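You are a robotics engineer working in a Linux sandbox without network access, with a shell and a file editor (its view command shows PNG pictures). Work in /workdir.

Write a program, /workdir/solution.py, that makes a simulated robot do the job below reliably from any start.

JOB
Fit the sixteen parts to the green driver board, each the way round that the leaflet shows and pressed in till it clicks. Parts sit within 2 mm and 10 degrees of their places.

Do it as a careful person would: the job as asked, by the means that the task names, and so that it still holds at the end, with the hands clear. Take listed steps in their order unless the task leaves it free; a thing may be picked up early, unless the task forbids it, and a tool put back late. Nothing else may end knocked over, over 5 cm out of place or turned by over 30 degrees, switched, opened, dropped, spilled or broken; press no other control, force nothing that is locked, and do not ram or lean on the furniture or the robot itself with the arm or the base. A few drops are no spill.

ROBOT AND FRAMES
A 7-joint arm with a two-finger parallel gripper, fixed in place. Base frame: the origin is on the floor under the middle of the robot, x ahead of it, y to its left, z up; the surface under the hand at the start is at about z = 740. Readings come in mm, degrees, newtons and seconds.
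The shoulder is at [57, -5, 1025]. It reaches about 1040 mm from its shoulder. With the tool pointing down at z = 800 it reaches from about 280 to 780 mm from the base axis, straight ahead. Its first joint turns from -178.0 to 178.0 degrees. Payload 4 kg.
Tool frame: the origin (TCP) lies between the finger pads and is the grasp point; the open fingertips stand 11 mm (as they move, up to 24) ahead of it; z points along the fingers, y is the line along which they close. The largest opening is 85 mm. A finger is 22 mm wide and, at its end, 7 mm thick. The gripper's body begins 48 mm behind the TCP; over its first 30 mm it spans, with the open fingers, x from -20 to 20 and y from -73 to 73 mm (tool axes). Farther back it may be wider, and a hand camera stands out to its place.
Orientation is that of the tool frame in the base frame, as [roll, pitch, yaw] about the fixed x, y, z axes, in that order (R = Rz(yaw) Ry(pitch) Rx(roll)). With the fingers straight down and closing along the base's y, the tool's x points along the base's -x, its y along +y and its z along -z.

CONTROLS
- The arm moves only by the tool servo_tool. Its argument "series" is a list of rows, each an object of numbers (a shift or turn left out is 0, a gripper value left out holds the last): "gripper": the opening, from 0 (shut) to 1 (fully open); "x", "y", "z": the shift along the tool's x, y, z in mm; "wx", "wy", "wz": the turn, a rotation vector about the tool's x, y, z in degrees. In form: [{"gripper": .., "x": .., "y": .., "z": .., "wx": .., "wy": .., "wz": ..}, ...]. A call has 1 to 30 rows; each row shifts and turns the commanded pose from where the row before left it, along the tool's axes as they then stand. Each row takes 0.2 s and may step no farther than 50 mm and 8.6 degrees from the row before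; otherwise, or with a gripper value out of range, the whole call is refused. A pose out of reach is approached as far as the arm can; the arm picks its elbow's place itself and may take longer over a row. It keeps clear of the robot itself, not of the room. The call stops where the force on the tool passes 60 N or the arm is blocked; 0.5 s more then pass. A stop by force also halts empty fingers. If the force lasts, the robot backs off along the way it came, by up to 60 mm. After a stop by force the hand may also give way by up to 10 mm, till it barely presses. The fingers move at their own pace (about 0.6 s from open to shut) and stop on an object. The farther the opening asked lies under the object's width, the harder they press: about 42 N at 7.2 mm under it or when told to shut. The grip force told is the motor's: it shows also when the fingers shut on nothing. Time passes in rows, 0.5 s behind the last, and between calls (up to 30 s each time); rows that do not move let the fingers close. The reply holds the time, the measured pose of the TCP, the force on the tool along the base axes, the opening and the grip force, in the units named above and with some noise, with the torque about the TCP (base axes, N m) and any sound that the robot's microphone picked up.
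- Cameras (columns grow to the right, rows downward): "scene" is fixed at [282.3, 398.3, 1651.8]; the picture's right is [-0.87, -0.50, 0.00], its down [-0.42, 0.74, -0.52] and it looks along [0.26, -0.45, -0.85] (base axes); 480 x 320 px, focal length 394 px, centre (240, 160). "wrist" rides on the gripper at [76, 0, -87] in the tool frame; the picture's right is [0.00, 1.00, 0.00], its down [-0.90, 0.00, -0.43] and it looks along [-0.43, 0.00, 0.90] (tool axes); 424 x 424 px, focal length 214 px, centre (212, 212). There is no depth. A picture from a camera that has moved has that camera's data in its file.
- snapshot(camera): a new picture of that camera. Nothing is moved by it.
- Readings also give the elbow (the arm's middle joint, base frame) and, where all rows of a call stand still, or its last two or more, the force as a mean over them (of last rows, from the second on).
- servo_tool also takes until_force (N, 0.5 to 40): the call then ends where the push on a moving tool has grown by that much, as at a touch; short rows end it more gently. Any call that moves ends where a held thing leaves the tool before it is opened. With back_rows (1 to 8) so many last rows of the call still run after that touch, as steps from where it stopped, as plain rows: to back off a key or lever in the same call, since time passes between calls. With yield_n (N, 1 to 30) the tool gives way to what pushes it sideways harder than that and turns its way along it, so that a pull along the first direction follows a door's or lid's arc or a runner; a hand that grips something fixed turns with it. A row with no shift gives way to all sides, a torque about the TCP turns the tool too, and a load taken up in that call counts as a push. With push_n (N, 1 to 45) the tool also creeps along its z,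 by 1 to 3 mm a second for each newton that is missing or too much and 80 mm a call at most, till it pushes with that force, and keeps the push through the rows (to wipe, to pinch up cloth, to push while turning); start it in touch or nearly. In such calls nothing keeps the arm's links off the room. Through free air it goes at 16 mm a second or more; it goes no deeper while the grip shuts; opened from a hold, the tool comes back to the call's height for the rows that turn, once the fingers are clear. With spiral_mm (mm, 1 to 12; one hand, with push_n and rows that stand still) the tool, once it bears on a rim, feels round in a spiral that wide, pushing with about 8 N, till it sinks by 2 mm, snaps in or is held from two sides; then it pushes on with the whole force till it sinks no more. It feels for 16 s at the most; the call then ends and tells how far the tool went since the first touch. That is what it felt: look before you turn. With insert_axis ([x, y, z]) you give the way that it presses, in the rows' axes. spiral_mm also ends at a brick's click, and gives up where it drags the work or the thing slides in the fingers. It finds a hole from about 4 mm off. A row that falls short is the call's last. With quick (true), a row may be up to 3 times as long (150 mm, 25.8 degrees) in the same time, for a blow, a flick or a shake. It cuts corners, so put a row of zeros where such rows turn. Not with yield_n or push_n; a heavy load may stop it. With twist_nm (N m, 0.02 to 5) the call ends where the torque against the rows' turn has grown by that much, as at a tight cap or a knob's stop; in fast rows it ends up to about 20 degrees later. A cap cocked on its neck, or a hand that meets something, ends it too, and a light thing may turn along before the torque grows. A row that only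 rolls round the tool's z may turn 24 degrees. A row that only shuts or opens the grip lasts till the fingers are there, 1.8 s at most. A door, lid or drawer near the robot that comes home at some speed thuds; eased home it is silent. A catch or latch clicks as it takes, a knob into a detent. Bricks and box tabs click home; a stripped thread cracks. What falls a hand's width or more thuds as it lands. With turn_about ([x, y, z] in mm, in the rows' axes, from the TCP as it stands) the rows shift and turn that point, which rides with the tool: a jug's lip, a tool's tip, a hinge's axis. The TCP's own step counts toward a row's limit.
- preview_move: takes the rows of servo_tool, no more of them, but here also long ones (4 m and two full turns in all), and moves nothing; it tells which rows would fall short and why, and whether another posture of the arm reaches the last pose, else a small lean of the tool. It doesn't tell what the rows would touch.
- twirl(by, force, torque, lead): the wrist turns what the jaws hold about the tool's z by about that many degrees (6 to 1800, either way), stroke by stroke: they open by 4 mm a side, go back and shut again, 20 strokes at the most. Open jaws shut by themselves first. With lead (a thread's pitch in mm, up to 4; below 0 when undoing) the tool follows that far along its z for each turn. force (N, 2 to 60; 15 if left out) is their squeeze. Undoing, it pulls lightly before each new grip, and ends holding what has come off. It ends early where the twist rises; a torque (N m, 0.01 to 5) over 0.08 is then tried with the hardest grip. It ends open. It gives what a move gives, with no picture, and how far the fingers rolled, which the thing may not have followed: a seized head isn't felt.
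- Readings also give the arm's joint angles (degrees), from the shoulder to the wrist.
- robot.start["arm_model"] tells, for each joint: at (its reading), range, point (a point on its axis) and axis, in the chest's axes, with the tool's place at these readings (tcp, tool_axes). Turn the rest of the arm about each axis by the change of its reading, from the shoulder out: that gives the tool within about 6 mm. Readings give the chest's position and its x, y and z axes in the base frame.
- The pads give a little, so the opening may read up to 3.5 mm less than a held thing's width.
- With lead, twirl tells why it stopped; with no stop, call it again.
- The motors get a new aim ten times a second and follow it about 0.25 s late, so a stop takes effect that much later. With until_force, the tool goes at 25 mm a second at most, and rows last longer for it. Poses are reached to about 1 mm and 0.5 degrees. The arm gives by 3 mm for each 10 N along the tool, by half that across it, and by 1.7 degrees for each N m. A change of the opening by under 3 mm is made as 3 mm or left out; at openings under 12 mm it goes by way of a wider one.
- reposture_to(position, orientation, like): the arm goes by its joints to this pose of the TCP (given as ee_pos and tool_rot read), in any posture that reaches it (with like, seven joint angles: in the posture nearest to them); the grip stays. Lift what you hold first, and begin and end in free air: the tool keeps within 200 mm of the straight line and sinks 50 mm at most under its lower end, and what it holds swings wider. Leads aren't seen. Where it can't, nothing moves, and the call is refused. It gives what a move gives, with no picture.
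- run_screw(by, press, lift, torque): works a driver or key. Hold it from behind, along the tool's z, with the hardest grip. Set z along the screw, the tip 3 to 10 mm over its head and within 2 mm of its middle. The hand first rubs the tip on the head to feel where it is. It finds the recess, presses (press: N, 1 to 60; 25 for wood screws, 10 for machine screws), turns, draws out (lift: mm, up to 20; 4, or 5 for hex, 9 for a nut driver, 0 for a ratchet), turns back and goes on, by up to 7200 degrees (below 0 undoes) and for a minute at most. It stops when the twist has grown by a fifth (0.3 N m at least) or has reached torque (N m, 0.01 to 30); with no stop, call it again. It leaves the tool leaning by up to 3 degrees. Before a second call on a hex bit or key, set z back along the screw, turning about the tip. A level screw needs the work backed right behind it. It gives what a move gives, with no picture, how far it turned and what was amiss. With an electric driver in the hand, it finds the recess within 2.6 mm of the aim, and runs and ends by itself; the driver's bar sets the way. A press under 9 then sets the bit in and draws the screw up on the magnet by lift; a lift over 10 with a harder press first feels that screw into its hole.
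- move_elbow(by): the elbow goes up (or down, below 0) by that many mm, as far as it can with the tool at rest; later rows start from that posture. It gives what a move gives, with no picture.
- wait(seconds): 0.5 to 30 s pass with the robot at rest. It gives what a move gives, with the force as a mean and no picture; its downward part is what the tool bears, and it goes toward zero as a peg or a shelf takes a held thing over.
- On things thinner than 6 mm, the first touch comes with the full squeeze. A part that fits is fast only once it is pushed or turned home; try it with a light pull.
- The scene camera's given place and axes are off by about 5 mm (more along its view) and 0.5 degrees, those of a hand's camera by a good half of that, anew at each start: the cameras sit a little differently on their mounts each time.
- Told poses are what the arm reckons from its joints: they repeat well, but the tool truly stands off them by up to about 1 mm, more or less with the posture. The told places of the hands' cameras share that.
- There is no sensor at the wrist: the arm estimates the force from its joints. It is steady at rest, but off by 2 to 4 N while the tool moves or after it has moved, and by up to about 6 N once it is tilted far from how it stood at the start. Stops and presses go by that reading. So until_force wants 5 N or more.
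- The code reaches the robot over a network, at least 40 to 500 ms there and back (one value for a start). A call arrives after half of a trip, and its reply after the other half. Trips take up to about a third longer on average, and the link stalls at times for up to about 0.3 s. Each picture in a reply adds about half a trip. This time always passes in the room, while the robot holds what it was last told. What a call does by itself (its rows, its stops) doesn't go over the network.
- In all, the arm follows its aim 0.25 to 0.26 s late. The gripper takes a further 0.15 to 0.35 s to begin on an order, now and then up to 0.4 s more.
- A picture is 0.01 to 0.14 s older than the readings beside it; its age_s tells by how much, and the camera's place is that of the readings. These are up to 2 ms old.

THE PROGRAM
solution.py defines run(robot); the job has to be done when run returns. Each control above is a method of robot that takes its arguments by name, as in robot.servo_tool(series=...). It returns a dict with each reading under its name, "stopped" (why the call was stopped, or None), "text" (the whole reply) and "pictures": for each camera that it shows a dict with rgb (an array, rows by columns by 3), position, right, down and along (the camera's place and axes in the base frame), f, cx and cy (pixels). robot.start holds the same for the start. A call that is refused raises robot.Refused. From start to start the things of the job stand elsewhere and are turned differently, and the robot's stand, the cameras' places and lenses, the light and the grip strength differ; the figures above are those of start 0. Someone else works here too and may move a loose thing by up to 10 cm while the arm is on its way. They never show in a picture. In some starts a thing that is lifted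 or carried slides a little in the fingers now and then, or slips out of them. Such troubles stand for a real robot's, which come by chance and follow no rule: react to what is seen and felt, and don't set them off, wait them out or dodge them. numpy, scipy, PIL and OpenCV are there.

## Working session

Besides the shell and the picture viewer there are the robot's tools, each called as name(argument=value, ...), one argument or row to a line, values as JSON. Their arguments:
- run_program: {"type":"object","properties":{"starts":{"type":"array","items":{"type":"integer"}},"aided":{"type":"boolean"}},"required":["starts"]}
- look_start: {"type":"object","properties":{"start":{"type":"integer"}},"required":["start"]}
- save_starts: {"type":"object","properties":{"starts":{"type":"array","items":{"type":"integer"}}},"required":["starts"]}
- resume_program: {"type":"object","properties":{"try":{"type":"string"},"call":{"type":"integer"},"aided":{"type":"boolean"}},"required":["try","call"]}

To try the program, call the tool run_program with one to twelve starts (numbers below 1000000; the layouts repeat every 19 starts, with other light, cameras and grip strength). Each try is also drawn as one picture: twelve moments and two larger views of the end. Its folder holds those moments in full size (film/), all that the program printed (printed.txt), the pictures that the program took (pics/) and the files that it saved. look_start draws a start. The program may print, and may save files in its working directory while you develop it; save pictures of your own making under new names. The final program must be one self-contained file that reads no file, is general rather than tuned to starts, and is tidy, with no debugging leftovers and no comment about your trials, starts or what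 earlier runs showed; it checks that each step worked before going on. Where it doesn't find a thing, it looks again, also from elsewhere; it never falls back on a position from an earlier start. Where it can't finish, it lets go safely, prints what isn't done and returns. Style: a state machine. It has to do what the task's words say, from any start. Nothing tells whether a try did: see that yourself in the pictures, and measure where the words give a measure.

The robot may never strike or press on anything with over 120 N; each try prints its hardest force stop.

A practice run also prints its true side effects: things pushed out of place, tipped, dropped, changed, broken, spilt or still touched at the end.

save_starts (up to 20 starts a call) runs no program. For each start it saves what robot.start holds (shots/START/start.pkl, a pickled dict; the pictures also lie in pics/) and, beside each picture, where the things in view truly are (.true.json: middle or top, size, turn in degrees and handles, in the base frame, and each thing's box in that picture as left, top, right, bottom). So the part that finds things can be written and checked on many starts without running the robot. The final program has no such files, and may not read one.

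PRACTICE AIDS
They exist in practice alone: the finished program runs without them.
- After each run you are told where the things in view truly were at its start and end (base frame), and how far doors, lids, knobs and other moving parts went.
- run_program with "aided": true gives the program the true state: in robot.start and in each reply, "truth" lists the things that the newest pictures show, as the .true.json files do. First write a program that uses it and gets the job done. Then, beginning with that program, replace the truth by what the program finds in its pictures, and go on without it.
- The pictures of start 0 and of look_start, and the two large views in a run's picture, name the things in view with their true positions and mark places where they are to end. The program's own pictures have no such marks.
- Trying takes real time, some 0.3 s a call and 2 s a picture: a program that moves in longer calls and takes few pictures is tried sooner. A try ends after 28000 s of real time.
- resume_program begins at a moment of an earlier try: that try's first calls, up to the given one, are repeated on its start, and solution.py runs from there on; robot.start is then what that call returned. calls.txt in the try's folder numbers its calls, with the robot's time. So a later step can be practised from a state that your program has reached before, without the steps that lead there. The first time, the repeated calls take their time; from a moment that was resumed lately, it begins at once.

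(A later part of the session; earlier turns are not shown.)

```bash
cd /workdir && cat src/g_parts.py
```

```text
# --------------------------------------------------------------------------- finding the parts

TONE_LOW, TONE_STEP, TONE_BINS = np.float32([2.6, -1.4, -1.8]), np.float32([0.1, 0.05, 0.05]), (32, 64, 64)
RANDOM = np.random.default_rng(0)


def tone_bins(rgb):
    cell = np.clip(((tones(rgb) - TONE_LOW) / TONE_STEP).astype("i4"), 0, np.subtract(TONE_BINS, 1))
    return (cell[..., 0] * TONE_BINS[1] + cell[..., 1]) * TONE_BINS[2] + cell[..., 2]


def tone_counts(bins, sigma):
    counts = np.bincount(bins.ravel(), minlength=math.prod(TONE_BINS)).astype("f4")
    return ndimage.gaussian_filter(counts.reshape(TONE_BINS), sigma, truncate=3).ravel()


@functools.cache
def tone_spread(colour, count=60000):
    """How often a colour shows in each tone: under shade, glare, colour cast and blur with its neighbours."""
    rng = np.random.default_rng(0)
    lit = colour * np.exp(rng.normal(-0.03, 0.3, (count, 1)) + rng.normal(0, 0.045, (count, 3)))
    glare = np.where(rng.random((count, 1)) < 0.1, rng.uniform(0, 220, (count, 1)), rng.exponential(10, (count, 1)))
    rgb = (lit ** 2.2 + glare ** 2.2) ** (1 / 2.2)
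    share = rng.uniform(0, 0.4, (count, 1)) * (rng.random((count, 1)) < 0.25)
    rgb += share * (rng.uniform(20, 200, (count, 1)) * np.exp(rng.normal(0, 0.15, (count, 3))) - rgb)
    return tone_counts(tone_bins(np.clip(rgb + rng.normal(0, 2, (count, 3)), 0, 255)), (0.8, 1.2, 1.2)) / count


def plain_areas(view, pixels):
    """The pixels of smooth areas that are larger than any part."""
    tone = blur(tones(view.rgb), 1)
    slope = sum(cv2.Sobel(tone, cv2.CV_32F, dx, dy, ksize=1, scale=0.5) ** 2 for dx, dy in ((1, 0), (0, 1))).sum(2)
    smooth = slope < max(0.03 ** 2, 5 * np.median(slope))
    _, labels = cv2.connectedComponents(cv2.erode(smooth.astype("u1"), np.ones((3, 3), "u1")), connectivity=4)
    depth = (view.camera.t[2] - TRAY) / np.maximum(-view.rays(pixels)[..., 2], 0.3)
    areas = np.bincount(labels.ravel(), ((depth / view.f) ** 2).ravel())
    return grow((labels > 0) & (areas > 1800)[labels], 1)


MAT, WOOD, CLOTH = (98, 98, 98), (200, 160, 108), (45, 120, 175)
REGION_COLOURS = [[MAT, WOOD], [MAT, WOOD, CLOTH], [(160, 176, 188)], [(230, 168, 172)], [(95, 96, 100), COLOURS["black"]], [(60, 116, 74)],
                  [(200, 190, 160), (120, 114, 98), (70, 68, 62)]]


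class Evidence:
    """For each pixel of a view and each material, the log odds that it shows that material rather than what should be there.

    The ground falls into regions: open table, the rest of the room, tray, foam, the board's base, its green top and the label.
    """

    def __init__(self, view, ground, board, bodies):
        self.view, whole = view, (0, 0, *view.size)
        bins = tone_bins(view.rgb)
        pixels = np.dstack(np.meshgrid(*(np.arange(n) + 0.5 for n in view.size)))
        region = np.where(ground.is_open(view.on_level(pixels, TABLE + 5)) & (view.rays(pixels)[..., 2] < 0), 0, 1)
        for shape, pose, numbers in ((TRAY_SHAPE, ground.tray, (2, 3)), (LABEL_SHAPE, ground.tray, (6, 6)), (BOARD_SHAPE, board, (4, 5))):
            label = shape.draw(view, pose, whole)[0]
            region = np.where(label < 0, region, np.where(label < FACES, *numbers))
        known, nearest = np.full(bins.shape, -1), np.full(bins.shape, np.inf, "f4")
        for shape, pose in bodies:
            if window := shape.window(view, pose, 1):
                crop = np.s_[window[1]:window[3], window[0]:window[2]]
                label, depth = shape.draw(view, pose, window)
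                known[crop] = np.where(depth < nearest[crop], shape.material[label], known[crop])
                nearest[crop] = np.minimum(nearest[crop], depth)
        self.blind = grow(np.isfinite(view.fingers), 2)
        plain = plain_areas(view, pixels) & ~self.blind
        expected = 0
        for number, colours in enumerate(REGION_COLOURS):
            chosen = bins[(region == number) & ~self.blind & (known < 0) & (plain | (number in (1, 4, 5)))]
            spread = np.mean([tone_spread(colour) for colour in colours], 0)
            if len(chosen) > 200:
                spread = 0.1 * spread + 0.9 * (tone_counts(chosen, (1.2, 0.8, 0.8)) + 1500 * spread) / (len(chosen) + 1500)
            expected = expected + blur((region == number).astype("f4"), 2) * spread[bins]
        likely = np.array([tone_spread(colour)[bins] for colour in COLOURS.values()])
        for number in np.unique(known[known >= 0]):
            expected = np.maximum(expected, 1.5 * likely[number] * grow(known == number, 1))
        anything = likely.mean(0) + 1e-9
        self.odds = np.log((0.87 * likely + 0.03 * anything + 0.1 * expected) / (0.9 * expected + 0.1 * anything))
        self.odds = np.minimum(self.odds, np.where(plain, np.float32(0), np.float32(2.3)))
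        self.odds[:, self.blind] = 0
        self.odds[:, [0, -1]] = self.odds[:, :, [0, -1]] = 0
        self.softened = {}

    def soft(self, sigma):
        if sigma not in self.softened:
            self.softened[sigma] = np.array([blur(odds, sigma) for odds in self.odds])
        return self.softened[sigma]


def sphere(count):
    z, bearing = 1 - (2 * np.arange(count) + 1) / count, np.arange(count) * math.pi * (3 - math.sqrt(5))
    return np.c_[np.sqrt(1 - z * z) * np.cos(bearing), np.sqrt(1 - z * z) * np.sin(bearing), z]


SIGHT_LINES = sphere(200)


@functools.cache
def skin(kind, count=360):
    """For each line of sight: points on the part's visible surface, their materials and the area that they cover."""
    shape, points, materials, areas = SHAPES[kind], [], [], []
    for line in SIGHT_LINES:
        lens = Lens(Pose(swing(Z, -line), shape.middle + 300 * line), 300 * 28 / shape.radius, (56, 56))
        label, depth = shape.draw(lens, Pose(), (0, 0, 56, 56))
        rows, columns = np.nonzero(label >= 0)
        chosen = (np.arange(count) * 0.618034 % 1 * len(rows)).astype(int)
        areas.append(len(rows) * (shape.radius / 28) ** 2)
        rows, columns = rows[chosen], columns[chosen]
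        points.append(lens.camera.t + lens.rays(np.c_[columns, rows] + 0.5) * depth[rows, columns, None] - shape.middle)
        materials.append(shape.material[label[rows, columns]])
    return np.array(points, "f4").transpose(0, 2, 1), np.array(materials, "i4"), np.array(areas)


def support(kind, evidences, axes, middles, sigma, count):
    """The log odds, times mm^2 and as a mean over the views, for the part with these axes and middles."""
    points, materials, areas = skin(kind)
    total = 0
    for evidence in evidences:
        view = evidence.view
        line = (np.einsum("nij,ni->nj", axes, view.camera.t - middles) @ SIGHT_LINES.T).argmax(1)
        q = (view.camera.R.T @ axes).astype("f4") @ points[line, :, :count] + ((middles - view.camera.t) @ view.camera.R).astype("f4")[..., None]
        scale = np.float32(view.f) / np.maximum(q[:, 2], 1)
        u, v = (np.clip((q[:, i] * scale + np.float32(view.centre[i])).astype("i4"), 0, view.size[i] - 1) for i in (0, 1))
        odds = evidence.soft(sigma).ravel()[(materials[line, :count] * view.size[1] + v) * view.size[0] + u]
        total = total + odds.mean(1) * areas[line]
    return total / len(evidences)


@functools.cache
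def rests(kind):
    """The directions, in the part's frame, that can point down while it rests on a level ground."""
    shape, downs = SHAPES[kind], []
    for plane in sorted(shape.hull.equations, key=lambda e: -(e[:3] @ shape.middle + e[3])):
        foot = shape.middle - (plane[:3] @ shape.middle + plane[3]) * plane[:3]
        if (shape.hull.equations @ np.append(foot, 1)).max() < 0.6 and all(angle_between(plane[:3], d) > 30 for d in downs):
            downs.append(plane[:3])
    return np.array(downs)


CUBE_TURNS = Rotation.create_group("O").as_matrix()


def strain(kind, axes, middles, relief):
    """The share of their support that poses lose by floating, sinking in or not resting on a face."""
    if relief is None:
        return np.zeros(len(axes))
    shape = SHAPES[kind]
    tips = (shape.tips - shape.middle) @ axes.transpose(0, 2, 1) + middles[:, None]
    floor = relief.under(tips)
    level = np.ptp(floor, axis=1) < 1
    gap = np.abs((tips[..., 2] - floor).min(1))
    lean = np.degrees(np.arccos(np.minimum(-axes[:, 2] @ rests(kind).T, 1).max(1)))
    if kind == "capacitor":
        lean = np.minimum(lean, np.degrees(np.arcsin(np.minimum(np.abs(axes[:, 2, 2]), 1))))
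    return np.where(level, 0.02, 0.008) * np.clip(gap - 0.7, 0, 5) + np.where(level, 0.008, 0.001) * np.clip(lean - 1, 0, 15)


def climb(kind, evidences, relief, axes, middles, stages):
    """Random hill climbing on many poses at once. Gives the distinct ones, the best first, with their scores."""
    for parents, shift, angle, sigma, count in stages:
        axes, middles = axes[:parents], middles[:parents]
        for _ in range(2):
            children = 5 + 150 // len(axes)
            noise = RANDOM.normal(size=(len(axes), children, 6)) * (np.arange(children) > 0)[:, None]
            noise[:, ::2, 2:5] *= 0.2
            tried_axes = Rotation.from_rotvec(noise[..., 3:].reshape(-1, 3) * angle, degrees=True).as_matrix() @ np.repeat(axes, children, 0)
            tried_middles = (middles[:, None] + noise[..., :3] * shift).reshape(-1, 3)
            scores = support(kind, evidences, tried_axes, tried_middles, sigma, count)
            scores -= np.abs(scores) * strain(kind, tried_axes, tried_middles, relief)
            best = scores.reshape(-1, children).argmax(1) + children * np.arange(len(axes))
            best = best[np.argsort(-scores[best])]
            axes, middles, scores = tried_axes[best], tried_middles[best], scores[best]
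        likeness = np.max([np.einsum("aij,bij->ab", axes, axes @ twin) for twin in twins(kind)], 0)
        alike = np.triu(likeness > 1 + 2 * math.cos(math.radians(14)), 1).any(0)
        axes, middles, scores = axes[~alike], middles[~alike], scores[~alike]
    return axes, middles, scores


def settled(kind, axes, middles, relief):
    """The middles at which parts with these axes touch the relief."""
    tips = (SHAPES[kind].tips - SHAPES[kind].middle) @ axes.transpose(0, 2, 1) + middles[:, None]
    return middles - np.clip(relief.clearance(tips), -30, 30)[:, None] * Z


def search(kind, evidences, place, relief):
    """Likely axes and middles of this kind of part near a place, the best first, with their scores."""
    axes = np.array([turn(yaw * Z) @ swing(down, -Z) for down in rests(kind) for yaw in range(0, 360, 24)])
    middles = settled(kind, axes, np.tile(place, (len(axes), 1)), relief)
    return climb(kind, evidences, relief, axes, middles, ((200, 4, 6, 2.5, 40), (50, 3, 9, 2.5, 55), (24, 2, 8, 1.2, 89), (12, 1.2, 5, 1.2, 89)))


def locate(kind, evidences, axes, middles, relief, others):
    """Tries the best poses of a search every way round and fits them to the views. Gives sightings, the best first."""
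    shape, views = SHAPES[kind], [evidence.view for evidence in evidences]
    turns = [turn(roll * Z) @ flip for roll in range(0, 360, 30) for flip in (np.eye(3), turn(180 * X))] if kind == "capacitor" else CUBE_TURNS
    turned, places = (axes[:2, None] @ turns).reshape(-1, 3, 3), np.repeat(middles[:2], len(turns), 0)
    axes, middles = np.vstack([axes, turned]), np.vstack([middles, (places + settled(kind, turned, places, relief)) / 2])
    axes, middles, scores = climb(kind, evidences, relief, axes, middles, ((99, 1.2, 4, 1.2, 89), (28, 0.8, 4, 0.6, 144), (20, 0.4, 2, 0.6, 144)))
    poses = [Pose(R, t - R @ shape.middle) for R, t, score in zip(axes, middles, scores) if score >= scores[0] - 0.2 * abs(scores[0])]
    for count, softs in ((12, (1.6, 1.1, 0.8)), (3, (1.4, 1.0, 0.8, 0.7, 0.7))):
        sightings = [Sighting(kind, *refine(kind, views, pose, others, softs), evidences, relief) for pose in poses[:count]]
        sightings.sort(key=lambda s: -s.rating)
        poses = [s.pose for i, s in enumerate(sightings) if not any(s.matches(other) for other in sightings[:i])]
    return sightings


class Sighting:
    """A part as the pictures show it: its pose, how well that is known and how well it fits."""

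    def __init__(self, kind, pose, information, misfit, evidences, relief):
        self.kind, self.pose, self.information, self.misfit = kind, pose, information, misfit
        self.shape, self.middle, self.views = SHAPES[kind], pose @ SHAPES[kind].middle, [e.view for e in evidences]
        self.support = float(support(kind, evidences, pose.R[None], self.middle[None], 0.6, 360)[0])
        self.rating = self.support * (1 - strain(kind, pose.R[None], self.middle[None], relief)[0] / 2) * (0.2 / (misfit + 0.03)) ** 0.25

    def stands_out(self):
        """The share of the part's pixels whose colours are rare in its surroundings."""
        shares = [0.0]
        for view in self.views:
            if window := self.shape.window(view, self.pose, 9):
                crop = np.s_[window[1]:window[3], window[0]:window[2]]
                body, clear = self.shape.draw(view, self.pose, window)[0] >= 0, np.isinf(view.fingers[crop])
                tone = tones(blur(view.rgb[crop], 0.7)) / np.float32([0.14, 0.07, 0.07])
                inner, outer = (tone[mask & clear][::3] for mask in (body, grow(body, 8) & ~grow(body, 3)))
                if min(len(inner), len(outer)) > 10:
                    shares.append(((spatial.distance.cdist(inner, outer) < 1).mean(1) < 0.04).mean())
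        return sum(shares) / max(len(shares) - 1, 1)

    def is_real(self):
        return self.support > 0.1 * skin(self.kind)[2].mean() and self.stands_out() > 0.42

    def overlaps(self, other):
        return any((a.shape.hull.equations @ np.append(a.pose.inv() @ b.middle, 1)).max() < 2 for a, b in ((self, other), (other, self)))

    def matches(self, other, angle=14):
        return min(self.pose.angle_to(other.pose @ Pose(twin)) for twin in twins(self.kind)) < angle


def refine(kind, views, pose, others=(), softs=(1.6, 1.2, 0.9, 0.7, 0.7), prior=None):
    """Fits the part's faces to the views. Gives the pose, its information matrix and the misfit.

    prior is a pose and its information matrix, for twists about that pose's origin.
    """
    for soft in softs:
        matrix, vector, misfits = np.diag([0.3] * 3 + [60.0] * 3), np.zeros(6), []
        if prior:
            matrix = matrix + prior[1]
            vector += prior[1] @ np.r_[prior[0].t - pose.t, np.radians(turn_of(prior[0].R @ pose.R.T))]
        for view in views:
            if patch := patch_of(view, SHAPES[kind], pose, others, soft, stiffness=1 + 3 * soft ** 2):
                a, b = patch.equations()
                matrix, vector = matrix + a, vector + b
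                misfits.append(patch.misfit)
        pose = pose.nudged(np.linalg.solve(matrix, vector))
    return pose, matrix, float(np.mean(misfits or [9]))


def information(frame, origin, shifts, angles):
    """The information matrix, for twists about origin, of these deviations along and about the axes of frame."""
    chain = np.kron(np.eye(2), frame.R.T) @ lever(origin, frame.t)
    return chain.T @ np.diag(1 / np.r_[shifts, np.radians(angles)] ** 2) @ chain


def lead(sightings):
    """By what share the best sighting beats the next one that lies another way round."""
    best = sightings[0]
    return 1 - max([s.rating for s in sightings if not s.matches(best, 25)] + [0]) / max(best.rating, 1)


def in_hand(kind, evidence, hold, others):
    """The sighting of a part between the pads that is expected at hold, and whether it sits elsewhere."""
    shape, tool = SHAPES[kind], evidence.view.tool
    pads, expected = Pose(t=(0, 0, pad_tip(evidence.view.gap) - 4)), tool @ hold

    def fitted(pose, shifts, angle):
        prior = information(tool @ pads, pose.t, (shifts, 0.3, shifts), (1.5, angle, 1.5))
        if kind == "capacitor":
            free = prior @ lever(pose @ shape.middle, pose.t) @ np.r_[0, 0, 0, pose.R[:, 2]]
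            prior = prior - 0.97 * np.outer(free, free) / (free @ lever(pose @ shape.middle, pose.t) @ np.r_[0, 0, 0, pose.R[:, 2]])
        return Sighting(kind, *refine(kind, [evidence.view], pose, others, (1.6, 1.2, 0.9, 0.7, 0.7, 0.7), (pose, prior)), [evidence], None)

    usual, options = fitted(expected, 0.7, 3), []
    flips = [turn(roll * Z) for roll in range(0, 360, 30)] if kind == "capacitor" else [np.eye(3), turn(180 * Z)][:3 - len(twins(kind))]
    for flip in flips:
        noise = RANDOM.normal(size=(1600 // len(flips), 3)) * RANDOM.uniform(0.2, 1, (1600 // len(flips), 1))
        spins = Rotation.from_rotvec(np.outer(noise[:, 1] * 25, Y), degrees=True).as_matrix()
        axes = tool.R @ spins @ hold.R @ flip
        middles = tool @ (spins @ (hold @ shape.middle - pads.t) + pads.t + noise * (3.5, 0, 3.5))
        scores = support(kind, [evidence], axes, middles, 1.2, 144)
        options.append((scores.max(), Pose(axes[scores.argmax()], middles[scores.argmax()] - axes[scores.argmax()] @ shape.middle)))
    other = max((fitted(pose, 2, 8) for _, pose in sorted(options, key=lambda o: -o[0])[:3]), key=lambda s: s.rating)
    far = other.pose.angle_to(expected) > 8 or np.linalg.norm(other.middle - expected @ shape.middle) > 2.5
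    return (other, True) if far and other.rating > usual.rating + abs(usual.rating) * (0.06 if other.matches(usual, 60) else 0.15) else (usual, False)


@functools.cache
def main_materials(kind):
    shares = np.bincount(skin(kind)[1].ravel()) / skin(kind)[1].size
    return np.nonzero(shares > 0.1)[0]


def showing(evidences, place, count):
    """The nearest views that show this place."""
    found = []
    for evidence in evidences:
        uv, depth = evidence.view.project(place)
        if depth > 40 and ((uv > 8) & (uv + 8 < evidence.view.size)).all() and not evidence.blind[int(uv[1]), int(uv[0])]:
            found.append((np.linalg.norm(place - evidence.view.camera.t), evidence))
    return [evidence for _, evidence in sorted(found, key=lambda f: f[0])[:count]]


def spot_parts(evidences, wanted, ground, relief, is_new):
    """Rough sightings of the wanted kinds of part (a count for each) that are not yet explained in the views."""
    field = np.dstack([FIELD, relief.under(FIELD) + 6])
    projections = [evidence.view.project(field) for evidence in evidences]
    weights = [sample((~e.blind).astype("f4"), uv) * (depth > 40) * (200 / np.maximum(depth, 150)) ** 3 for e, (uv, depth) in zip(evidences, projections)]
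    options = []
    for kind, count in wanted.items():
        odds = sum(weight * sample(blur(e.odds[main_materials(kind)].max(0), 2.5), uv) for e, (uv, _), weight in zip(evidences, projections, weights))
        odds = np.where(ground.open & (sum(weights) > 0.05), odds / (sum(weights) + 0.05), -9).astype("f4")
        peaks = np.argwhere((odds == cv2.dilate(odds, np.ones((7, 7), "u1"))) & (odds > -0.7))
        for cell in sorted(map(tuple, peaks), key=lambda cell: -odds[cell])[:count + 5]:
            if near := showing(evidences, field[cell], 3):
                axes, middles, _ = search(kind, near, field[cell], relief)
                options.append(Sighting(kind, Pose(axes[0], middles[0] - axes[0] @ SHAPES[kind].middle), None, 0.17, near, relief))
    found = []
    for option in sorted(options, key=lambda s: -s.support):
        room = sum(s.kind == option.kind for s in found) < wanted[option.kind]
        if room and is_new(option) and not any(map(option.overlaps, found)) and option.is_real():
            found.append(option)
    return found
```

```bash
cd /workdir && cat src/h_arm.py
```

```text
# --------------------------------------------------------------------------- the arm's reach and the room it needs

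UPPER_ARM, FOREARM, HAND = 421.0, 314.4, 309.5
SHOULDER = np.array([60.0, 0.0, 1025.0])
LIMITS = np.array([175, 126, 175, 145, 175, 117, 175.0])


def signed_angle(a, b, axis):
    return np.degrees(np.arctan2((np.cross(a, b) * axis).sum(-1), (a * b).sum(-1)))


def postures(axes, origins):
    """For tool poses: the joint angles, with the elbow up and the wrist bent either way, and how awkward they are."""
    hand = axes[:, :, 2]
    line = origins - HAND * hand - SHOULDER
    span = np.linalg.norm(line, axis=1, keepdims=True)
    line = line / span
    up = (Z - line * line[:, 2:]) / np.sqrt(1.0001 - line[:, 2:] ** 2)
    along = np.clip((UPPER_ARM ** 2 - FOREARM ** 2 + span ** 2) / (2 * span), -UPPER_ARM + 0.1, UPPER_ARM - 0.1)
    upper = line * along + up * np.sqrt(UPPER_ARM ** 2 - along ** 2)
    upper, fore, span = upper / UPPER_ARM, (line * span - upper) / FOREARM, span[:, 0]
    wrist_axis = np.cross(fore, hand)

    def bend(a, b):
        return np.degrees(np.arccos(np.clip((a * b).sum(1), -1, 1)))

    joints = np.c_[np.degrees(np.arctan2(line[:, 1], line[:, 0])), bend(upper, Z), 0 * span, bend(upper, fore),
                   signed_angle(np.cross(upper, fore), wrist_axis, -fore), bend(fore, hand),
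                   signed_angle(wrist_axis, -axes[:, :, 1], -hand)]
    flipped = joints * (1, 1, 1, 1, 1, -1, 1) - np.sign(joints) * (0, 0, 0, 0, 180, 0, 180)
    joints = np.stack([joints, flipped])
    room = LIMITS - np.abs(joints)
    bent = np.minimum(np.abs(joints[..., 5:6]) / 25, 1)
    room[..., 4::2] = room[..., 4::2] * bent + 25 * (1 - bent)
    cost = ((np.maximum(22 - room, 0) / 12) ** 2).sum(2) + (bent[..., 0] * joints[..., 4] / 110) ** 4
    cost += 2 * (1 - bent[..., 0]) + (np.maximum(span - 685, 0) / 25) ** 2
    return joints, np.where((room.min(2) > 5) & (span > 300) & (span < 722), cost, np.inf)


def awkwardness(axes, origins):
    return postures(axes, origins)[1].min(0)


def strain_along(axes, origins, start):
    """How awkward the joints get as they follow these poses from the start angles."""
    (joints, costs), total = postures(axes, origins), 0
    for step in range(1, len(axes)):
        jumps = np.abs(joints[:, step] - start)[:, 4:].sum(1)
        start, total = joints[jumps.argmin(), step], total + min(costs[jumps.argmin(), step], 25) / (len(axes) - 1) + 12 * (jumps.min() > 220)
    return total


def pointing_down(yaw, lean=(0, 0, 0)):
    """Tool axes: the fingers down and the camera on the side of yaw, then turned by the level rotation vector lean."""
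    return turn(lean) @ turn(yaw * Z) @ np.diag([1.0, -1.0, -1.0])


def yaw_and_lean(axes):
    lean = swing(-Z, axes[:, 2])
    side = lean.T @ axes[:, 0]
    return math.degrees(math.atan2(side[1], side[0])), turn_of(lean)


def leaning(angle, bearing):
    """The lean that points the fingers towards this bearing."""
    return angle * (turn(bearing * Z) @ -Y)


def bearing_of(point):
    return math.degrees(math.atan2(point[1], point[0] - SHOULDER[0]))


def lattice(solids, step):
    """Points on the surfaces of boxes."""
    points = []
    for solid in solids:
        grid = np.stack(np.meshgrid(*(np.linspace(a, b, 1 + math.ceil((b - a) / step)) for a, b in zip(solid.lo, solid.hi))), -1).reshape(-1, 3)
        grid = grid[((grid == solid.lo) | (grid == solid.hi)).any(1)]
        if solid.form == "round":
            grid[:, :2] *= (np.abs(grid[:, :2]).max(1) / np.maximum(np.linalg.norm(grid[:, :2], axis=1), 1))[:, None]
        points.append(grid)
    return np.vstack(points).astype("f4")


@functools.cache
def hand_points(gap, slack, sparse=False):
    """Points on the fingers, as they open from this gap by slack on each side, and on the rest of the hand."""
    inner, outer, tip = gap / 2, gap / 2 + slack, pad_tip(gap)
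    fingers = pair(lambda s: [Solid("grey", 11, (s * inner, s * (outer + 7)), (tip - 27, tip)),
                              Solid("black", 7.5, (s * (outer + 7), s * (outer + 14.5)), (tip - 27, tip - 7))])
    rest = [*pair(lambda s: [Solid("black", 11, (s * inner, s * (outer + 17)), (-18, tip - 27))]),
            Solid("black", 20, min(outer + 34, 73), (-48, -18)), Solid("black", 20, 73, (-95, -48)),
            Solid("black", (-55, -20), 18, (-122, -85)), Solid("black", (20, 98), 22, (-117, -85)), Solid("black", (30, 81), 45, (-168, -145))]
    wrist = [Solid("black", 38, 38, (-145, -90), "round"), Solid("white", 47, 47, (-355, -145), "round")]
    if sparse:
        return lattice(fingers, 999), np.vstack([lattice(rest, 999), *(solid.tips()[::3] for solid in wrist)]).astype("f4")
    return lattice(fingers, 3.2), np.vstack([lattice(rest, 9.5), lattice(wrist, 19)])


class Obstacles:
    """The relief, widened a little for the fingers and more for the rest of the hand."""

    def __init__(self, relief):
        self.exact, self.fine, self.coarse = relief, relief.widened(1), relief.widened(5)

    @staticmethod
    def room(relief, points, axes, origins):
        """For each pose, how far these points stay above the relief."""
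        axes, origins, step = axes.astype("f4"), origins.astype("f4"), 1 + 150000 // len(points)
        return np.concatenate([np.zeros(0)] + [relief.clearance(points @ axes[i:i + step].transpose(0, 2, 1) + origins[i:i + step, None])
                                               for i in range(0, len(axes), step)])


def routes(start, joints, goal, points, obstacles, margin):
    """Lists of tool poses that lead from start to goal with the points a margin above the obstacles, the easiest first."""
    (yaw, lean), (last_yaw, last_lean) = yaw_and_lean(start.R), yaw_and_lean(goal.R)
    ends = np.array([[bearing_of(p.t), math.hypot(*(p.t - SHOULDER)[:2]), p.t[2]] for p in (start, goal)])
    shortest, options = (last_yaw - yaw + 180) % 360 - 180, []
    for spin, (inward, upright) in itertools.product((shortest, shortest - math.copysign(360, shortest)), ((0, 0), (60, 1), (150, 1), (-80, 1))):
        count = 1 + int(max(abs(spin) / 7, np.linalg.norm(last_lean - lean) / 7, np.linalg.norm(goal.t - start.t) / 25, 8 * (inward != 0)))
        share = np.linspace(0, 1, count + 1)
        bulge = np.sin(math.pi * share)
        axes = np.array([pointing_down(yaw + s * spin, (lean + s * (last_lean - lean)) * (1 - upright * b)) for s, b in zip(share, bulge)])
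        bearing, radius, z = (ends[0] + share[:, None] * (ends[1] - ends[0]) - np.outer(bulge, inward * Y)).T
        origins = np.c_[SHOULDER[0] + radius * np.cos(np.radians(bearing)), radius * np.sin(np.radians(bearing)), z]
        options.append((count / 10 + abs(inward) / 30 + upright + strain_along(axes, origins, joints), axes, origins))
    for _, axes, origins in sorted(options, key=lambda option: option[0]):
        lift = np.maximum(margin - obstacles.room(obstacles.coarse, points, axes, origins), 0)
        needed = ndimage.maximum_filter1d(np.where(lift > 0, origins[:, 2] + lift, 0), 3)
        origins[:, 2] = np.maximum(origins[:, 2], np.minimum(np.maximum.accumulate(needed), np.maximum.accumulate(needed[::-1])[::-1]))
        if lift.max() < 250:
            yield [Pose(R, t) for R, t in zip(axes, origins)] + [goal]


# --------------------------------------------------------------------------- moving the arm

GAPS = ((0, 5.9, 10.1, 16.8, 26.1, 37.8, 50.7, 67.9, 84.6), (0, 0.06, 0.12, 0.2, 0.3, 0.45, 0.6, 0.8, 1))
OPEN = GAPS[0][-1]
TOUCH = 6.0


class Arm:
    """The robot's controls, with the commanded pose (aim) and the latest readings."""

    def __init__(self, robot):
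        self.robot, self.reply = robot, robot.start
        self.aim, self.mount, self.clicks = self.measured(), Pose(), 0

    @property
    def gap(self):
        return self.reply["finger_gap"]

    def measured(self):
        return Pose(Rotation.from_euler("xyz", self.reply["tool_rot"], degrees=True).as_matrix(), self.reply["ee_pos"])

    def note(self, reply):
        self.reply = reply
        self.clicks += "snap" in str(reply.get("heard"))
        return not reply["stopped"]

    def servo(self, rows, **options):
        return self.note(self.robot.servo_tool(series=rows, **options))

    def rows(self, poses, step, angle=8):
        """Rows of at most step mm that lead through the poses, in tenths as the robot takes them, and the aim after each."""
        rows, aims = [], [self.aim]
        for pose in poses:
            count = math.ceil(max(np.linalg.norm(pose.t - aims[-1].t) / step, aims[-1].angle_to(pose) / angle) - 0.02)
            for left in range(count, 0, -1):
                rest = aims[-1].inv() @ pose
                row = np.round(np.r_[rest.t, turn_of(rest.R)] / left, 1)
                rows.append(dict(zip(("x", "y", "z", "wx", "wy", "wz"), row.tolist())))
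                aims.append(aims[-1] @ Pose(turn(row[3:]), row[:3]))
        return rows, aims

    def can_follow(self, poses):
        stride = 1 + len(poses) // 28
        rows = self.rows(poses[::-stride][::-1], 500, 90)[0]
        with contextlib.suppress(self.robot.Refused):
            return not rows or "short" not in self.robot.preview_move(series=rows)["text"]
        return False

    def follow(self, poses, step=40, rest=1, gap=None, **options):
        """Moves through the poses and rests for some rows. Tells whether the last one was reached."""
        rows, aims = self.rows(poses, step)
        rows, aims = rows + [{"x": 0.0} for _ in range(rest)], aims[1:] + aims[-1:] * rest
        if gap is not None and rows:
            rows[0]["gripper"] = float(np.interp(gap, *GAPS))
        for first in range(0, len(rows), 30):
            if not self.servo(rows[first:first + 30], **options):
                self.aim = self.measured()
                return False
            self.aim = aims[first:first + 30][-1]
        if rest > 1 and np.linalg.norm(self.measured().t - self.aim.t) > 2 or self.measured().angle_to(self.aim) > 4:
            self.servo([{"x": 0.0}] * 3)
        error = self.aim.inv() @ self.measured()
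        if np.linalg.norm(error.t) > (5 if rest > 1 else 12) or error.angle_to(Pose()) > 4:
            self.aim = self.measured()
            return False
        if rest > 1 and not options:
            self.aim = self.aim @ Pose(turn(turn_of(error.R) / 3), error.t / 3)
        return True

    def shift(self, shift, step=15, **options):
        return self.follow([self.aim.shifted(shift)], step, **options)

    def travel(self, goal, obstacles, load=None, gap=None, margin=14):
        """Goes to a pose over the obstacles, with the points of a held part (in the tool frame) as load."""
        points = np.vstack([*hand_points(round(max(self.gap, gap or 0) / 4) * 4, 2), *([] if load is None else [load])]).astype("f4")
        for last in (False, True):
            poses = next(filter(self.can_follow, itertools.islice(routes(self.aim, self.reply["joint angles"], goal, points, obstacles, margin), 4)), None)
            if poses and (poses[0].t[2] < self.aim.t[2] + 6 or self.follow(poses[:1], 25, rest=0)) and self.follow(poses, rest=2, gap=gap):
                return True
            if last or load is not None and self.gap < 2.5:
                return False
            self.reposture(goal, points, obstacles)

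    def reposture(self, goal, points, obstacles):
        """Rises well clear of everything and takes, by the joints, the usual posture above the goal."""
        stops = []
        for pose in (self.aim, goal):
            inward = SHOULDER[:2] + unit((pose.t - SHOULDER)[:2]) * np.clip(np.linalg.norm((pose.t - SHOULDER)[:2]), 420, 560)
            stops.append(Pose(pose.R, (*inward, max(pose.t[2], BOARD_TOP + 110 - (points @ pose.R[2]).min()))))
        self.shift(np.clip(25 - obstacles.coarse.clearance(self.aim @ points), 0, 70) * Z)
        self.follow(stops[:1])
        yaw, lean = yaw_and_lean(goal.R)
        for axes in (goal.R, pointing_down(yaw, lean / 2), pointing_down(bearing_of(goal.t))):
            joints, awkward = postures(axes[None], stops[1].t[None])
            if np.isfinite(awkward.min()):
                with contextlib.suppress(self.robot.Refused):
                    angles = Rotation.from_matrix(axes).as_euler("xyz", degrees=True)
                    self.note(self.robot.reposture_to(position=stops[1].t.tolist(), orientation=angles.tolist(), like=joints[awkward.argmin(), 0].tolist()))
                    self.aim = self.measured()
                    return

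    def reach(self, goal, step=4, **options):
        """Moves gently to a pose, until it touches something."""
        return self.follow([goal], step, until_force=TOUCH, **options)

    def trim(self, goal, point):
        """Brings a point of the tool frame level with its place at the goal. The arm moves in steps of a mm, so tilts do the rest."""
        for _ in range(4):
            tool = self.measured()
            error, lever = (goal @ point - tool @ point) * (1, 1, 0), tool.R[2] @ point
            if np.linalg.norm(error) < 0.16:
                break
            if np.linalg.norm((goal.t - tool.t)[:2]) > 0.75:
                self.reach(Pose(goal.R, self.aim.t + (goal.t - tool.t) * (0.8, 0.8, 0)), rest=2)
            elif abs(lever) > 12:
                self.reach(Pose(turn(np.degrees(np.cross(Z, error) / lever)) @ self.aim.R, self.aim.t), rest=2)

    def withdraw(self, shift):
        """Moves away from something that the tool has pressed on, and takes the pose that it gets to as its aim."""
        self.shift(shift * 0.4, 4, rest=0)
        self.shift(shift * 0.6, rest=2)
        self.aim = self.measured()

    def open(self, gap):
        self.servo([{"gripper": float(np.interp(gap, *GAPS))}])

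    def push(self, direction, force, rows=12, **options):
        """Presses along a direction with this force. Tells whether something clicked."""
        clicks = self.clicks
        self.servo([{"x": 0.0}] * rows, push_n=force, insert_axis=(self.aim.R.T @ direction).tolist(), **options)
        self.aim = self.measured()
        return self.clicks > clicks

    def look(self):
        """A wrist picture, taken when the arm has come to rest."""
        before = self.measured()
        for _ in range(3):
            view = View(self.robot.snapshot(camera="wrist")["pictures"]["wrist"], self.gap, self.mount)
            if np.linalg.norm(view.tool.t - before.t) < 1.0:
                break
            before = view.tool
        return view
```

```bash
cd /workdir && cat src/i_grasp.py
```

```text
# --------------------------------------------------------------------------- choosing grasps

BARRIER = 3.0
REGRASP = 6.0
WIDE, NARROW = 5.0, 2.5

# The closing axis, the box between the two faces that the pads can bear on, and a cost.
FUSE_GRIPS = [(0, Solid("", 9.4, 2, (6.1, 19)), 0), (1, Solid("", 9.4, 2.2, (8, 19)), 1)]
GRIPS = {
    "controller": [(1, Solid("", 18.6, 9, (6, 10.1)), 0), (0, Solid("", (-23.8, 21.7), 4, (8.4, 12.5)), 3)],
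    "chip": [(1, Solid("", 16.7, 8.2, (0, 6.8)), 0), (0, Solid("", 17.8, 6.9, (6, 10.2)), 1.5)],
    "capacitor": [(1, Solid("", 0.5, 7.8, (6, 29.6)), 0)],
    "power module": [(1, Solid("", 18.6, 10.15, (6, 10.3)), 0), (0, Solid("", 21.15, 10, (8.5, 10.3)), 3)],
    "driver": [(0, Solid("", 7.55, 9.9, (6, 10.2)), 0), (1, Solid("", 7.5, 10.05, (6, 10.2)), 0.6)],
    "plug": [(0, Solid("", 7.8, (-7.35, 5.3), (6.1, 19.7)), 0), (1, Solid("", 7.8, (-7.35, 5.3), (6.1, 19.7)), 0.2),
             (2, Solid("", 6.8, 3.8, (0, 20)), 0.5)],
    "relay": [(1, Solid("", 14.2, 6.25, (6.2, 31.7)), 0), (0, Solid("", 14.2, 6.25, (6.2, 31.7)), 0.5), (2, Solid("", 11, 4, (0, 31.7)), 2)],
    "yellow fuse": FUSE_GRIPS,
    "red fuse": FUSE_GRIPS,
}
MODULE_TOPS = {"controller": (0, 0, 11.2), "chip": (0, 0, 10.3), "power module": (0, 0, 17), "driver": (0, 2.5, 20.6)}


def weight_middle(kind):
    solids = SHAPES[kind].solids
    volumes = [np.prod(s.hi - s.lo) * (1 if s.form == "box" and not s.pins else 0.6) for s in solids]
    return np.average([(s.lo + s.hi) / 2 for s in solids], 0, volumes)


@functools.cache
def stands(kind):
    """The poses in which a part stays when it is set down on the plane z = 0, each with a cost for being shaky."""
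    shape, middle, found = SHAPES[kind], weight_middle(kind), []
    if kind == "capacitor":
        downs = [(turn(roll * Z) @ X, 20) for roll in range(0, 360, 15)] + [(Z, 20)]
    else:
        downs = []
        for down in shape.hull.equations[:, :3]:
            heights = (shape.tips - middle) @ down
            feet = ((shape.tips - middle) @ swing(down, -Z).T)[heights > heights.max() - 0.25, :2]
            margin = -spatial.ConvexHull(feet, qhull_options="QJ").equations[:, 2].max()
            downs.append((down, math.degrees(math.atan2(margin, heights.max()))))
    for down, steadiness in sorted(downs, key=lambda d: -d[1]):
        if steadiness > 3 and all(angle_between(down, -pose.R[2]) > 12 for pose, _ in found):
            axes = swing(down, -Z)
            found.append((Pose(axes, [*-(axes @ middle)[:2], -(shape.tips @ axes[2]).min()]), 2 * max(12 / steadiness - 1, 0)))
    return found


class Grasps:
    """Many ways to hold one kind of part: tool axes and origins in the part's frame, widths and costs."""

    def __init__(self, kind):
        groups = []
        for (axis, faces, cost), roll in itertools.product(GRIPS[kind], range(0, 180, 15) if kind == "capacitor" else [0]):
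            size, centre, rolled = faces.hi - faces.lo, (faces.hi + faces.lo) / 2, turn(roll * Z)
            spots = np.stack(np.meshgrid(*(np.linspace(-s / 2, s / 2, 1 if i == axis else 2 + int(s / 1.5)) * (i != axis) for i, s in enumerate(size))), -1).reshape(-1, 3)
            pitch = 0.8 if np.delete(size, axis).min() < 7 and kind != "capacitor" else 2.2
            across, back = (grid.ravel() for grid in np.meshgrid(np.arange(-15, 16, 3.0), np.arange(-8, 14, pitch)))
            for angle, side in itertools.product(np.arange(0, 360, 7.5), (0, 180)):
                axes = np.roll(np.eye(3), 1 - axis, 1) @ turn(angle * Y) @ turn(side * Z)
                inset = np.minimum(11 - np.abs(spots @ axes[:, 0] + across[:, None]), back[:, None] - spots @ axes[:, 2])
                bearing = np.clip(inset - 0.5, 1e-6, 1)
                bearing /= bearing.sum(1, keepdims=True)
                contact, depth = bearing @ spots, inset.max(1)
                spread = np.sqrt(np.maximum(bearing @ (spots ** 2).sum(1) - (contact ** 2).sum(1), 0))
                costs = cost + 5 / (spread + 1) + 4 / np.clip(depth, 1, 8) + 0.12 * np.linalg.norm(np.delete(contact + centre, axis, 1)[:, :-1], axis=1)
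                costs += 0.04 * np.linalg.norm(contact + centre - weight_middle(kind), axis=1)
                origins = centre - np.outer(across, axes[:, 0]) - np.outer(pad_tip(size[axis]) - back, axes[:, 2])
                good = (depth > 2.2) & (costs < costs.min() + 3)
                groups.append((np.tile(rolled @ axes, (good.sum(), 1, 1)), origins[good] @ rolled.T, np.full(good.sum(), size[axis].round(1)),
                               costs[good], np.full(good.sum(), len(groups))))
        self.axes, self.origins, self.widths, self.costs, self.families = (np.concatenate(column) for column in zip(*groups))
        self.on_level = np.array([self.handling(pose, None, WIDE) for pose, _ in stands(kind)], "f4")

    def handling(self, pose, obstacles, slack, chosen=slice(None), **options):
        return handling(pose.R @ self.axes[chosen], pose @ self.origins[chosen], self.widths[chosen], obstacles, slack, **options)


grasps_of = functools.cache(Grasps)


def handling(axes, origins, widths, obstacles, slack, thorough=True, lift=40):
    """The costs of tool poses at which the fingers open or shut; inf where the hand has no room or cannot reach.

    Without obstacles the ground is the plane z = 0, anywhere within reach.
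    """
    tilt, slope = np.degrees(np.arccos(np.clip(-axes[:, 2, 2], -1, 1))), np.degrees(np.arcsin(np.minimum(np.abs(axes[:, 2, 1]), 1)))
    costs = np.where((tilt < 63) & (slope < 46), (tilt / 36) ** 2 + (slope / 24) ** 2, np.inf)
    if obstacles:
        live = np.isfinite(costs)
        costs[live] += 0.5 * np.maximum(*(awkwardness(axes[live], origins[live] + height * Z) for height in (0, lift)))
    passes = (True, False) if obstacles and thorough else (True,)
    for width, sparse in itertools.product(np.unique(widths), passes):
        live = np.nonzero(np.isfinite(costs) & (widths == width))[0]
        fingers, rest = hand_points(width, slack, sparse)
        if obstacles:
            gap, room, elbow_room = (obstacles.room(relief, points, axes[live], origins[live]) for relief, points in (
                (obstacles.fine, fingers), (obstacles.coarse, rest), (obstacles.coarse, hand_points(width, slack, True)[0])))
        else:
            gap, room = ((axes[live, 2] @ points.T).min(1) + origins[live, 2] for points in (fingers, rest))
            elbow_room = gap
        costs[live[(gap < -0.8) | (room < 5)]] = np.inf
        if sparse == passes[-1]:
            costs[live] += 0.35 * np.maximum(2.2 - gap, 0) ** 2 + (np.maximum(16 - room, 0) / 8) ** 2 + 0.25 * np.clip(-elbow_room, 0, 3)
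    return costs


def entry_pose(socket, twin):
    """The pose on the board down to which the fingers bring a part."""
    return Pose(twin, socket.mouth.t - Z * (BARRIER if socket.kind in MODULE_TOPS else 6))


class Plan:
    """What each grasp still costs until the part is in the socket, setting it down to change the grasp where that helps."""

    def __init__(self, socket, board, obstacles):
        self.socket, self.kind, self.board, self.grasps = socket, socket.kind, board, grasps_of(socket.kind)
        grasps, shaky = self.grasps, np.array([cost for _, cost in stands(self.kind)])
        self.after = finish = np.min([grasps.handling(board @ entry_pose(socket, twin), obstacles, 0, lift=30) for twin in twins(self.kind)], 0)
        for _ in range(3):
            self.from_stand = REGRASP + shaky + (grasps.on_level + (grasps.costs + self.after)).min(1)
            self.after = np.minimum(finish, (grasps.on_level + self.from_stand[:, None]).min(0))

    def first_grasp(self, pose, obstacles, doubt):
        """The best grasp on a part at this pose, as (cost, tool pose in the part's frame, width, slack), or None."""
        grasps, options = self.grasps, []
        prospect = grasps.costs + self.after + doubt * RANDOM.random(grasps.families.max() + 1)[grasps.families]
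        for slack, extra in ((WIDE, 0), (NARROW, 1.5)):
            costs = prospect + extra + grasps.handling(pose, obstacles, slack, thorough=False)
            for chosen in np.array_split(np.argsort(costs)[:np.isfinite(costs).sum()], 12):
                if len(chosen) and (not options or costs[chosen[0]] < min(option[0] for option in options)):
                    exact = prospect[chosen] + extra + grasps.handling(pose, obstacles, slack, chosen)
                    best = chosen[exact.argmin()]
                    options.append((exact.min(), Pose(grasps.axes[best], grasps.origins[best]), grasps.widths[best], slack))
        return min((option for option in options if np.isfinite(option[0])), key=lambda option: option[0], default=None)

    def entry(self, hold, width, obstacles):
        """The cost and the twin with which a part that sits at hold in the tool goes into the socket."""
        tools = [self.board @ entry_pose(self.socket, twin) @ hold.inv() for twin in twins(self.kind)]
        costs = handling(np.array([t.R for t in tools]), np.array([t.t + 1.5 * Z for t in tools]), np.full(len(tools), width), obstacles, 0, lift=25)
        return costs.min(), twins(self.kind)[costs.argmin()]

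    def staging(self, hold, width, spots, obstacles, doubt):
        """The cost and the pose at which to set down a held part for a better grasp."""
        grasps, tool, options = self.grasps, hold.inv(), [(math.inf, None)]
        poses = [pose for pose, _ in stands(self.kind)]
        costs = self.from_stand + doubt * RANDOM.random(len(poses)) + handling(
            np.array([p.R @ tool.R for p in poses]), np.array([p @ tool.t + 1.5 * Z for p in poses]), np.full(len(poses), width), None, WIDE)
        for stand in np.argsort(costs)[:min(3, np.isfinite(costs).sum())]:
            places = [Pose(turn(yaw * Z), spot) @ poses[stand] for spot in spots for yaw in range(0, 360, 15)]
            axes, origins = np.array([p.R for p in places]), np.array([p.t for p in places])
            total = handling(axes @ tool.R, origins + axes @ tool.t + 1.5 * Z, np.full(len(places), width), obstacles, WIDE)
            prospect = grasps.on_level[stand] + grasps.costs + self.after
            order = np.argsort(prospect)[:np.isfinite(prospect).sum()]
            nexts = order[np.sort(np.unique(grasps.families[order], return_index=True)[1])[:10]]
            total += np.min([grasps.costs[g] + self.after[g] + handling(axes @ grasps.axes[g], origins + axes @ grasps.origins[g], np.full(
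                len(places), grasps.widths[g]), obstacles, WIDE, thorough=False) for g in nexts], 0)
            total += REGRASP + stands(self.kind)[stand][1] + np.repeat(np.linspace(0, 0.6, len(spots)), 24) + doubt * RANDOM.random(len(places))
            options.append((total.min(), places[total.argmin()]))
        return min(options, key=lambda option: option[0])


def rough_grasp(part, obstacles, doubt):
    """A level squeeze across the part as it lies, good enough to move it: (cost, tool pose in its frame, width, slack) or None."""
    points, middle = part.pose @ lattice(part.shape.solids, 2.5), part.pose @ weight_middle(part.kind)
    options = []
    for yaw in range(0, 360, 15):
        closing = pointing_down(yaw)[:, 1]
        extents = [np.ptp(points @ turn(skewed * Z) @ closing) for skewed in (0, -12, 12)]
        width, centre = 2.0 * math.ceil(extents[0] / 2), (points @ closing).min() + extents[0] / 2
        axes = np.repeat([pointing_down(yaw) @ turn(lean * Y) for lean in range(-50, 51, 10)], 9, 0)
        tips = middle + (centre - middle @ closing) * closing + axes[:, :, 0] * np.tile(np.arange(-12, 13, 3), 11)[:, None]
        origins = tips + axes[:, :, 2] * (5 - pad_tip(width))
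        origins[:, 2] += np.maximum(0.4 - obstacles.room(obstacles.fine, hand_points(width, NARROW)[0], axes, origins), 0)
        local = (points - origins[:, None]) @ axes
        inset = np.minimum(11 - np.abs(local[..., 0]), pad_tip(width) - local[..., 2])
        depth = np.minimum(*(np.where(side * local[..., 1] > width / 4, inset, -9).max(1) for side in (1, -1)))
        share = np.clip(inset, 0, 1).mean(1)
        costs = np.where(depth > 1.8, 8 / np.clip(depth, 1, 8) + 3 * (1 - share) + 12 * (extents[0] / min(extents) - 1) + width / 15, np.inf)
        live = np.isfinite(costs)
        costs[live] += handling(axes[live], origins[live], np.full(live.sum(), width), obstacles, NARROW)
        best = costs.argmin()
        options.append((costs[best] + doubt * RANDOM.random(), part.pose.inv() @ Pose(axes[best], origins[best]), width, NARROW))
    return min((option for option in options if np.isfinite(option[0])), key=lambda option: option[0], default=None)


def free_spots(ground, obstacles, near, count=8):
    """Level places with room around them and in easy reach, the best first."""
    heights = obstacles.exact.under(FIELD).astype("f4")
    disc = cv2.getStructuringElement(cv2.MORPH_ELLIPSE, (17, 17))
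    around = cv2.dilate(heights, cv2.getStructuringElement(cv2.MORPH_ELLIPSE, (45, 45))) - heights
    level = (cv2.dilate(heights, disc) - cv2.erode(heights, disc) < 1) & (heights < FOAM + 1) & ~grow(~ground.open, 18)
    costs = np.abs(np.linalg.norm(FIELD - SHOULDER[:2], axis=2) - 490) / 50 + np.linalg.norm(FIELD - near[:2], axis=2) / 250 + np.minimum(around, 35) / 20
    costs, spots = np.where(level, costs, np.inf), []
    while len(spots) < count and np.isfinite(costs.min()):
        cell = np.unravel_index(costs.argmin(), costs.shape)
        spots.append(np.array([*FIELD[cell], heights[cell]]))
        costs[np.linalg.norm(FIELD - FIELD[cell], axis=2) < 60] = np.inf
    return spots


def setting_down(tool, points, spots, width, obstacles):
    """A tool pose, turned only about the vertical, that sets a held part with these points down on one of the spots."""
    lowest = (np.vstack([points, hand_points(width, WIDE, True)[0]]) @ tool.R[2]).min()
    axes = np.array([turn(yaw * Z) @ tool.R for _ in spots for yaw in range(0, 360, 15)])
    origins = np.repeat(spots, 24, 0) - (axes @ points.mean(0)) * (1, 1, 0) - lowest * Z
    costs = handling(axes, origins + Z, np.full(len(axes), width), obstacles, WIDE) + np.repeat(np.linspace(0, 1, len(spots)), 24)
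    best = (costs - np.einsum("nij,ij->n", axes, tool.R) / 4).argmin()
    return Pose(axes[best], origins[best])


def poking(point, obstacles, near):
    """The pose, near these axes if it can be, at which the shut fingertips bear on a point from above; None if there is none."""
    leans = [0 * Z] + [leaning(angle, bearing_of(point) + side) for angle in (10, 20, 30, 42) for side in (0, 45, -45)]
    axes = np.array([pointing_down(yaw_and_lean(near)[0] + yaw, lean) for lean in leans for yaw in range(0, 360, 15)])
    lowest = np.c_[np.clip(axes[:, 2, :2] * -10, -1, 1) * (11, 7), np.full(len(axes), pad_tip(0))]
    origins = point - np.einsum("nij,nj->ni", axes, lowest)
    costs = handling(axes, origins, np.zeros(len(axes)), obstacles, 0, lift=25) + 12 * (1 + axes[:, 2, 2]) - np.einsum("nij,ij->n", axes, near) / 4
    return Pose(axes[costs.argmin()], origins[costs.argmin()]) if np.isfinite(costs.min()) else None


def dragging(part, ground, obstacles, doubt):
    """A level shift that takes the part to more open ground without running it into anything."""
    points, options = part.pose @ lattice(part.shape.solids, 4), [(math.inf, None)]
    ring = np.array([turn(bearing * Z) @ X * radius for bearing in range(0, 360, 20) for radius in (14, 22, 30)])
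    for bearing, length in itertools.product(range(0, 360, 20), (20, 35, 55)):
        shift = turn(bearing * Z) @ X * length
        place = part.middle + shift
        path = points + np.linspace(0.1, 1, 10)[:, None, None] * shift
        if obstacles.exact.clearance(path).min() > -2 and ground.is_open(place + ring * 1.5).all():
            crowding = np.clip(obstacles.exact.under(place + ring) - obstacles.exact.under(path[-1]).min(), 0, 6).mean()
            options.append((crowding + max(np.linalg.norm(place[:2]) - 650, 0) / 40 + length / 80 + doubt * RANDOM.random() / 3, shift))
    return min(options, key=lambda option: option[0])[1]


def viewpoint(place, obstacles, start, earlier, distance):
    """A tool pose from which the camera sees a place from a new side, at least this far off and not far from start."""
    leans = [0 * Z] + [leaning(angle, bearing_of(place)) for angle in (15, 30, 42)]
    turns = np.array([pointing_down(yaw, lean) for lean in leans for yaw in np.arange(0, 360, 30) + RANDOM.uniform(0, 30)] + [start.R])
    lines = np.array([CAMERA_IN_TOOL.R @ unit(np.array([u, v, 1])) for u in (0, -0.45, 0.45) for v in (-0.15, -0.4, -0.62)])
    axes, rays = np.repeat(turns, len(lines), 0), (turns @ lines.T).transpose(0, 2, 1).reshape(-1, 3)
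    axes, rays = axes[rays[:, 2] < -0.62], rays[rays[:, 2] < -0.62]
    points = np.vstack(hand_points(OPEN, 0, True))
    lowest = ((points - CAMERA_IN_TOOL.t) @ axes[:, 2].T).min(0)
    lengths = np.maximum((max(BOARD_TOP + 22, place[2] + 25) - lowest - place[2]) / -rays[:, 2], distance)
    axes, rays, lengths = np.tile(axes, (2, 1, 1)), np.tile(rays, (2, 1)), np.r_[lengths, lengths + 25]
    origins = place - rays * lengths[:, None] - axes @ CAMERA_IN_TOOL.t
    costs = lengths / 50 + 0.4 * awkwardness(axes, origins + 15 * Z) + np.linalg.norm(origins - start.t, axis=1) / 400
    costs += np.arccos(np.clip((np.einsum("nij,ij->n", axes, start.R) - 1) / 2, -1, 1)) / 3
    costs += 4 * (obstacles.exact.clearance(place - rays[:, None] * np.arange(20, 110, 3)[:, None]) < 6)
    for view in earlier:
        costs += 3 * np.exp(-(np.degrees(np.arccos(np.clip(rays @ unit(place - view.camera.t), -1, 1))) / 40) ** 2)
    for best in np.argsort(costs)[:np.isfinite(costs).sum()]:
        pose = Pose(axes[best], origins[best])
        if obstacles.coarse.clearance(pose @ np.vstack(hand_points(OPEN, 0))) > 12:
            return pose
    return None
```

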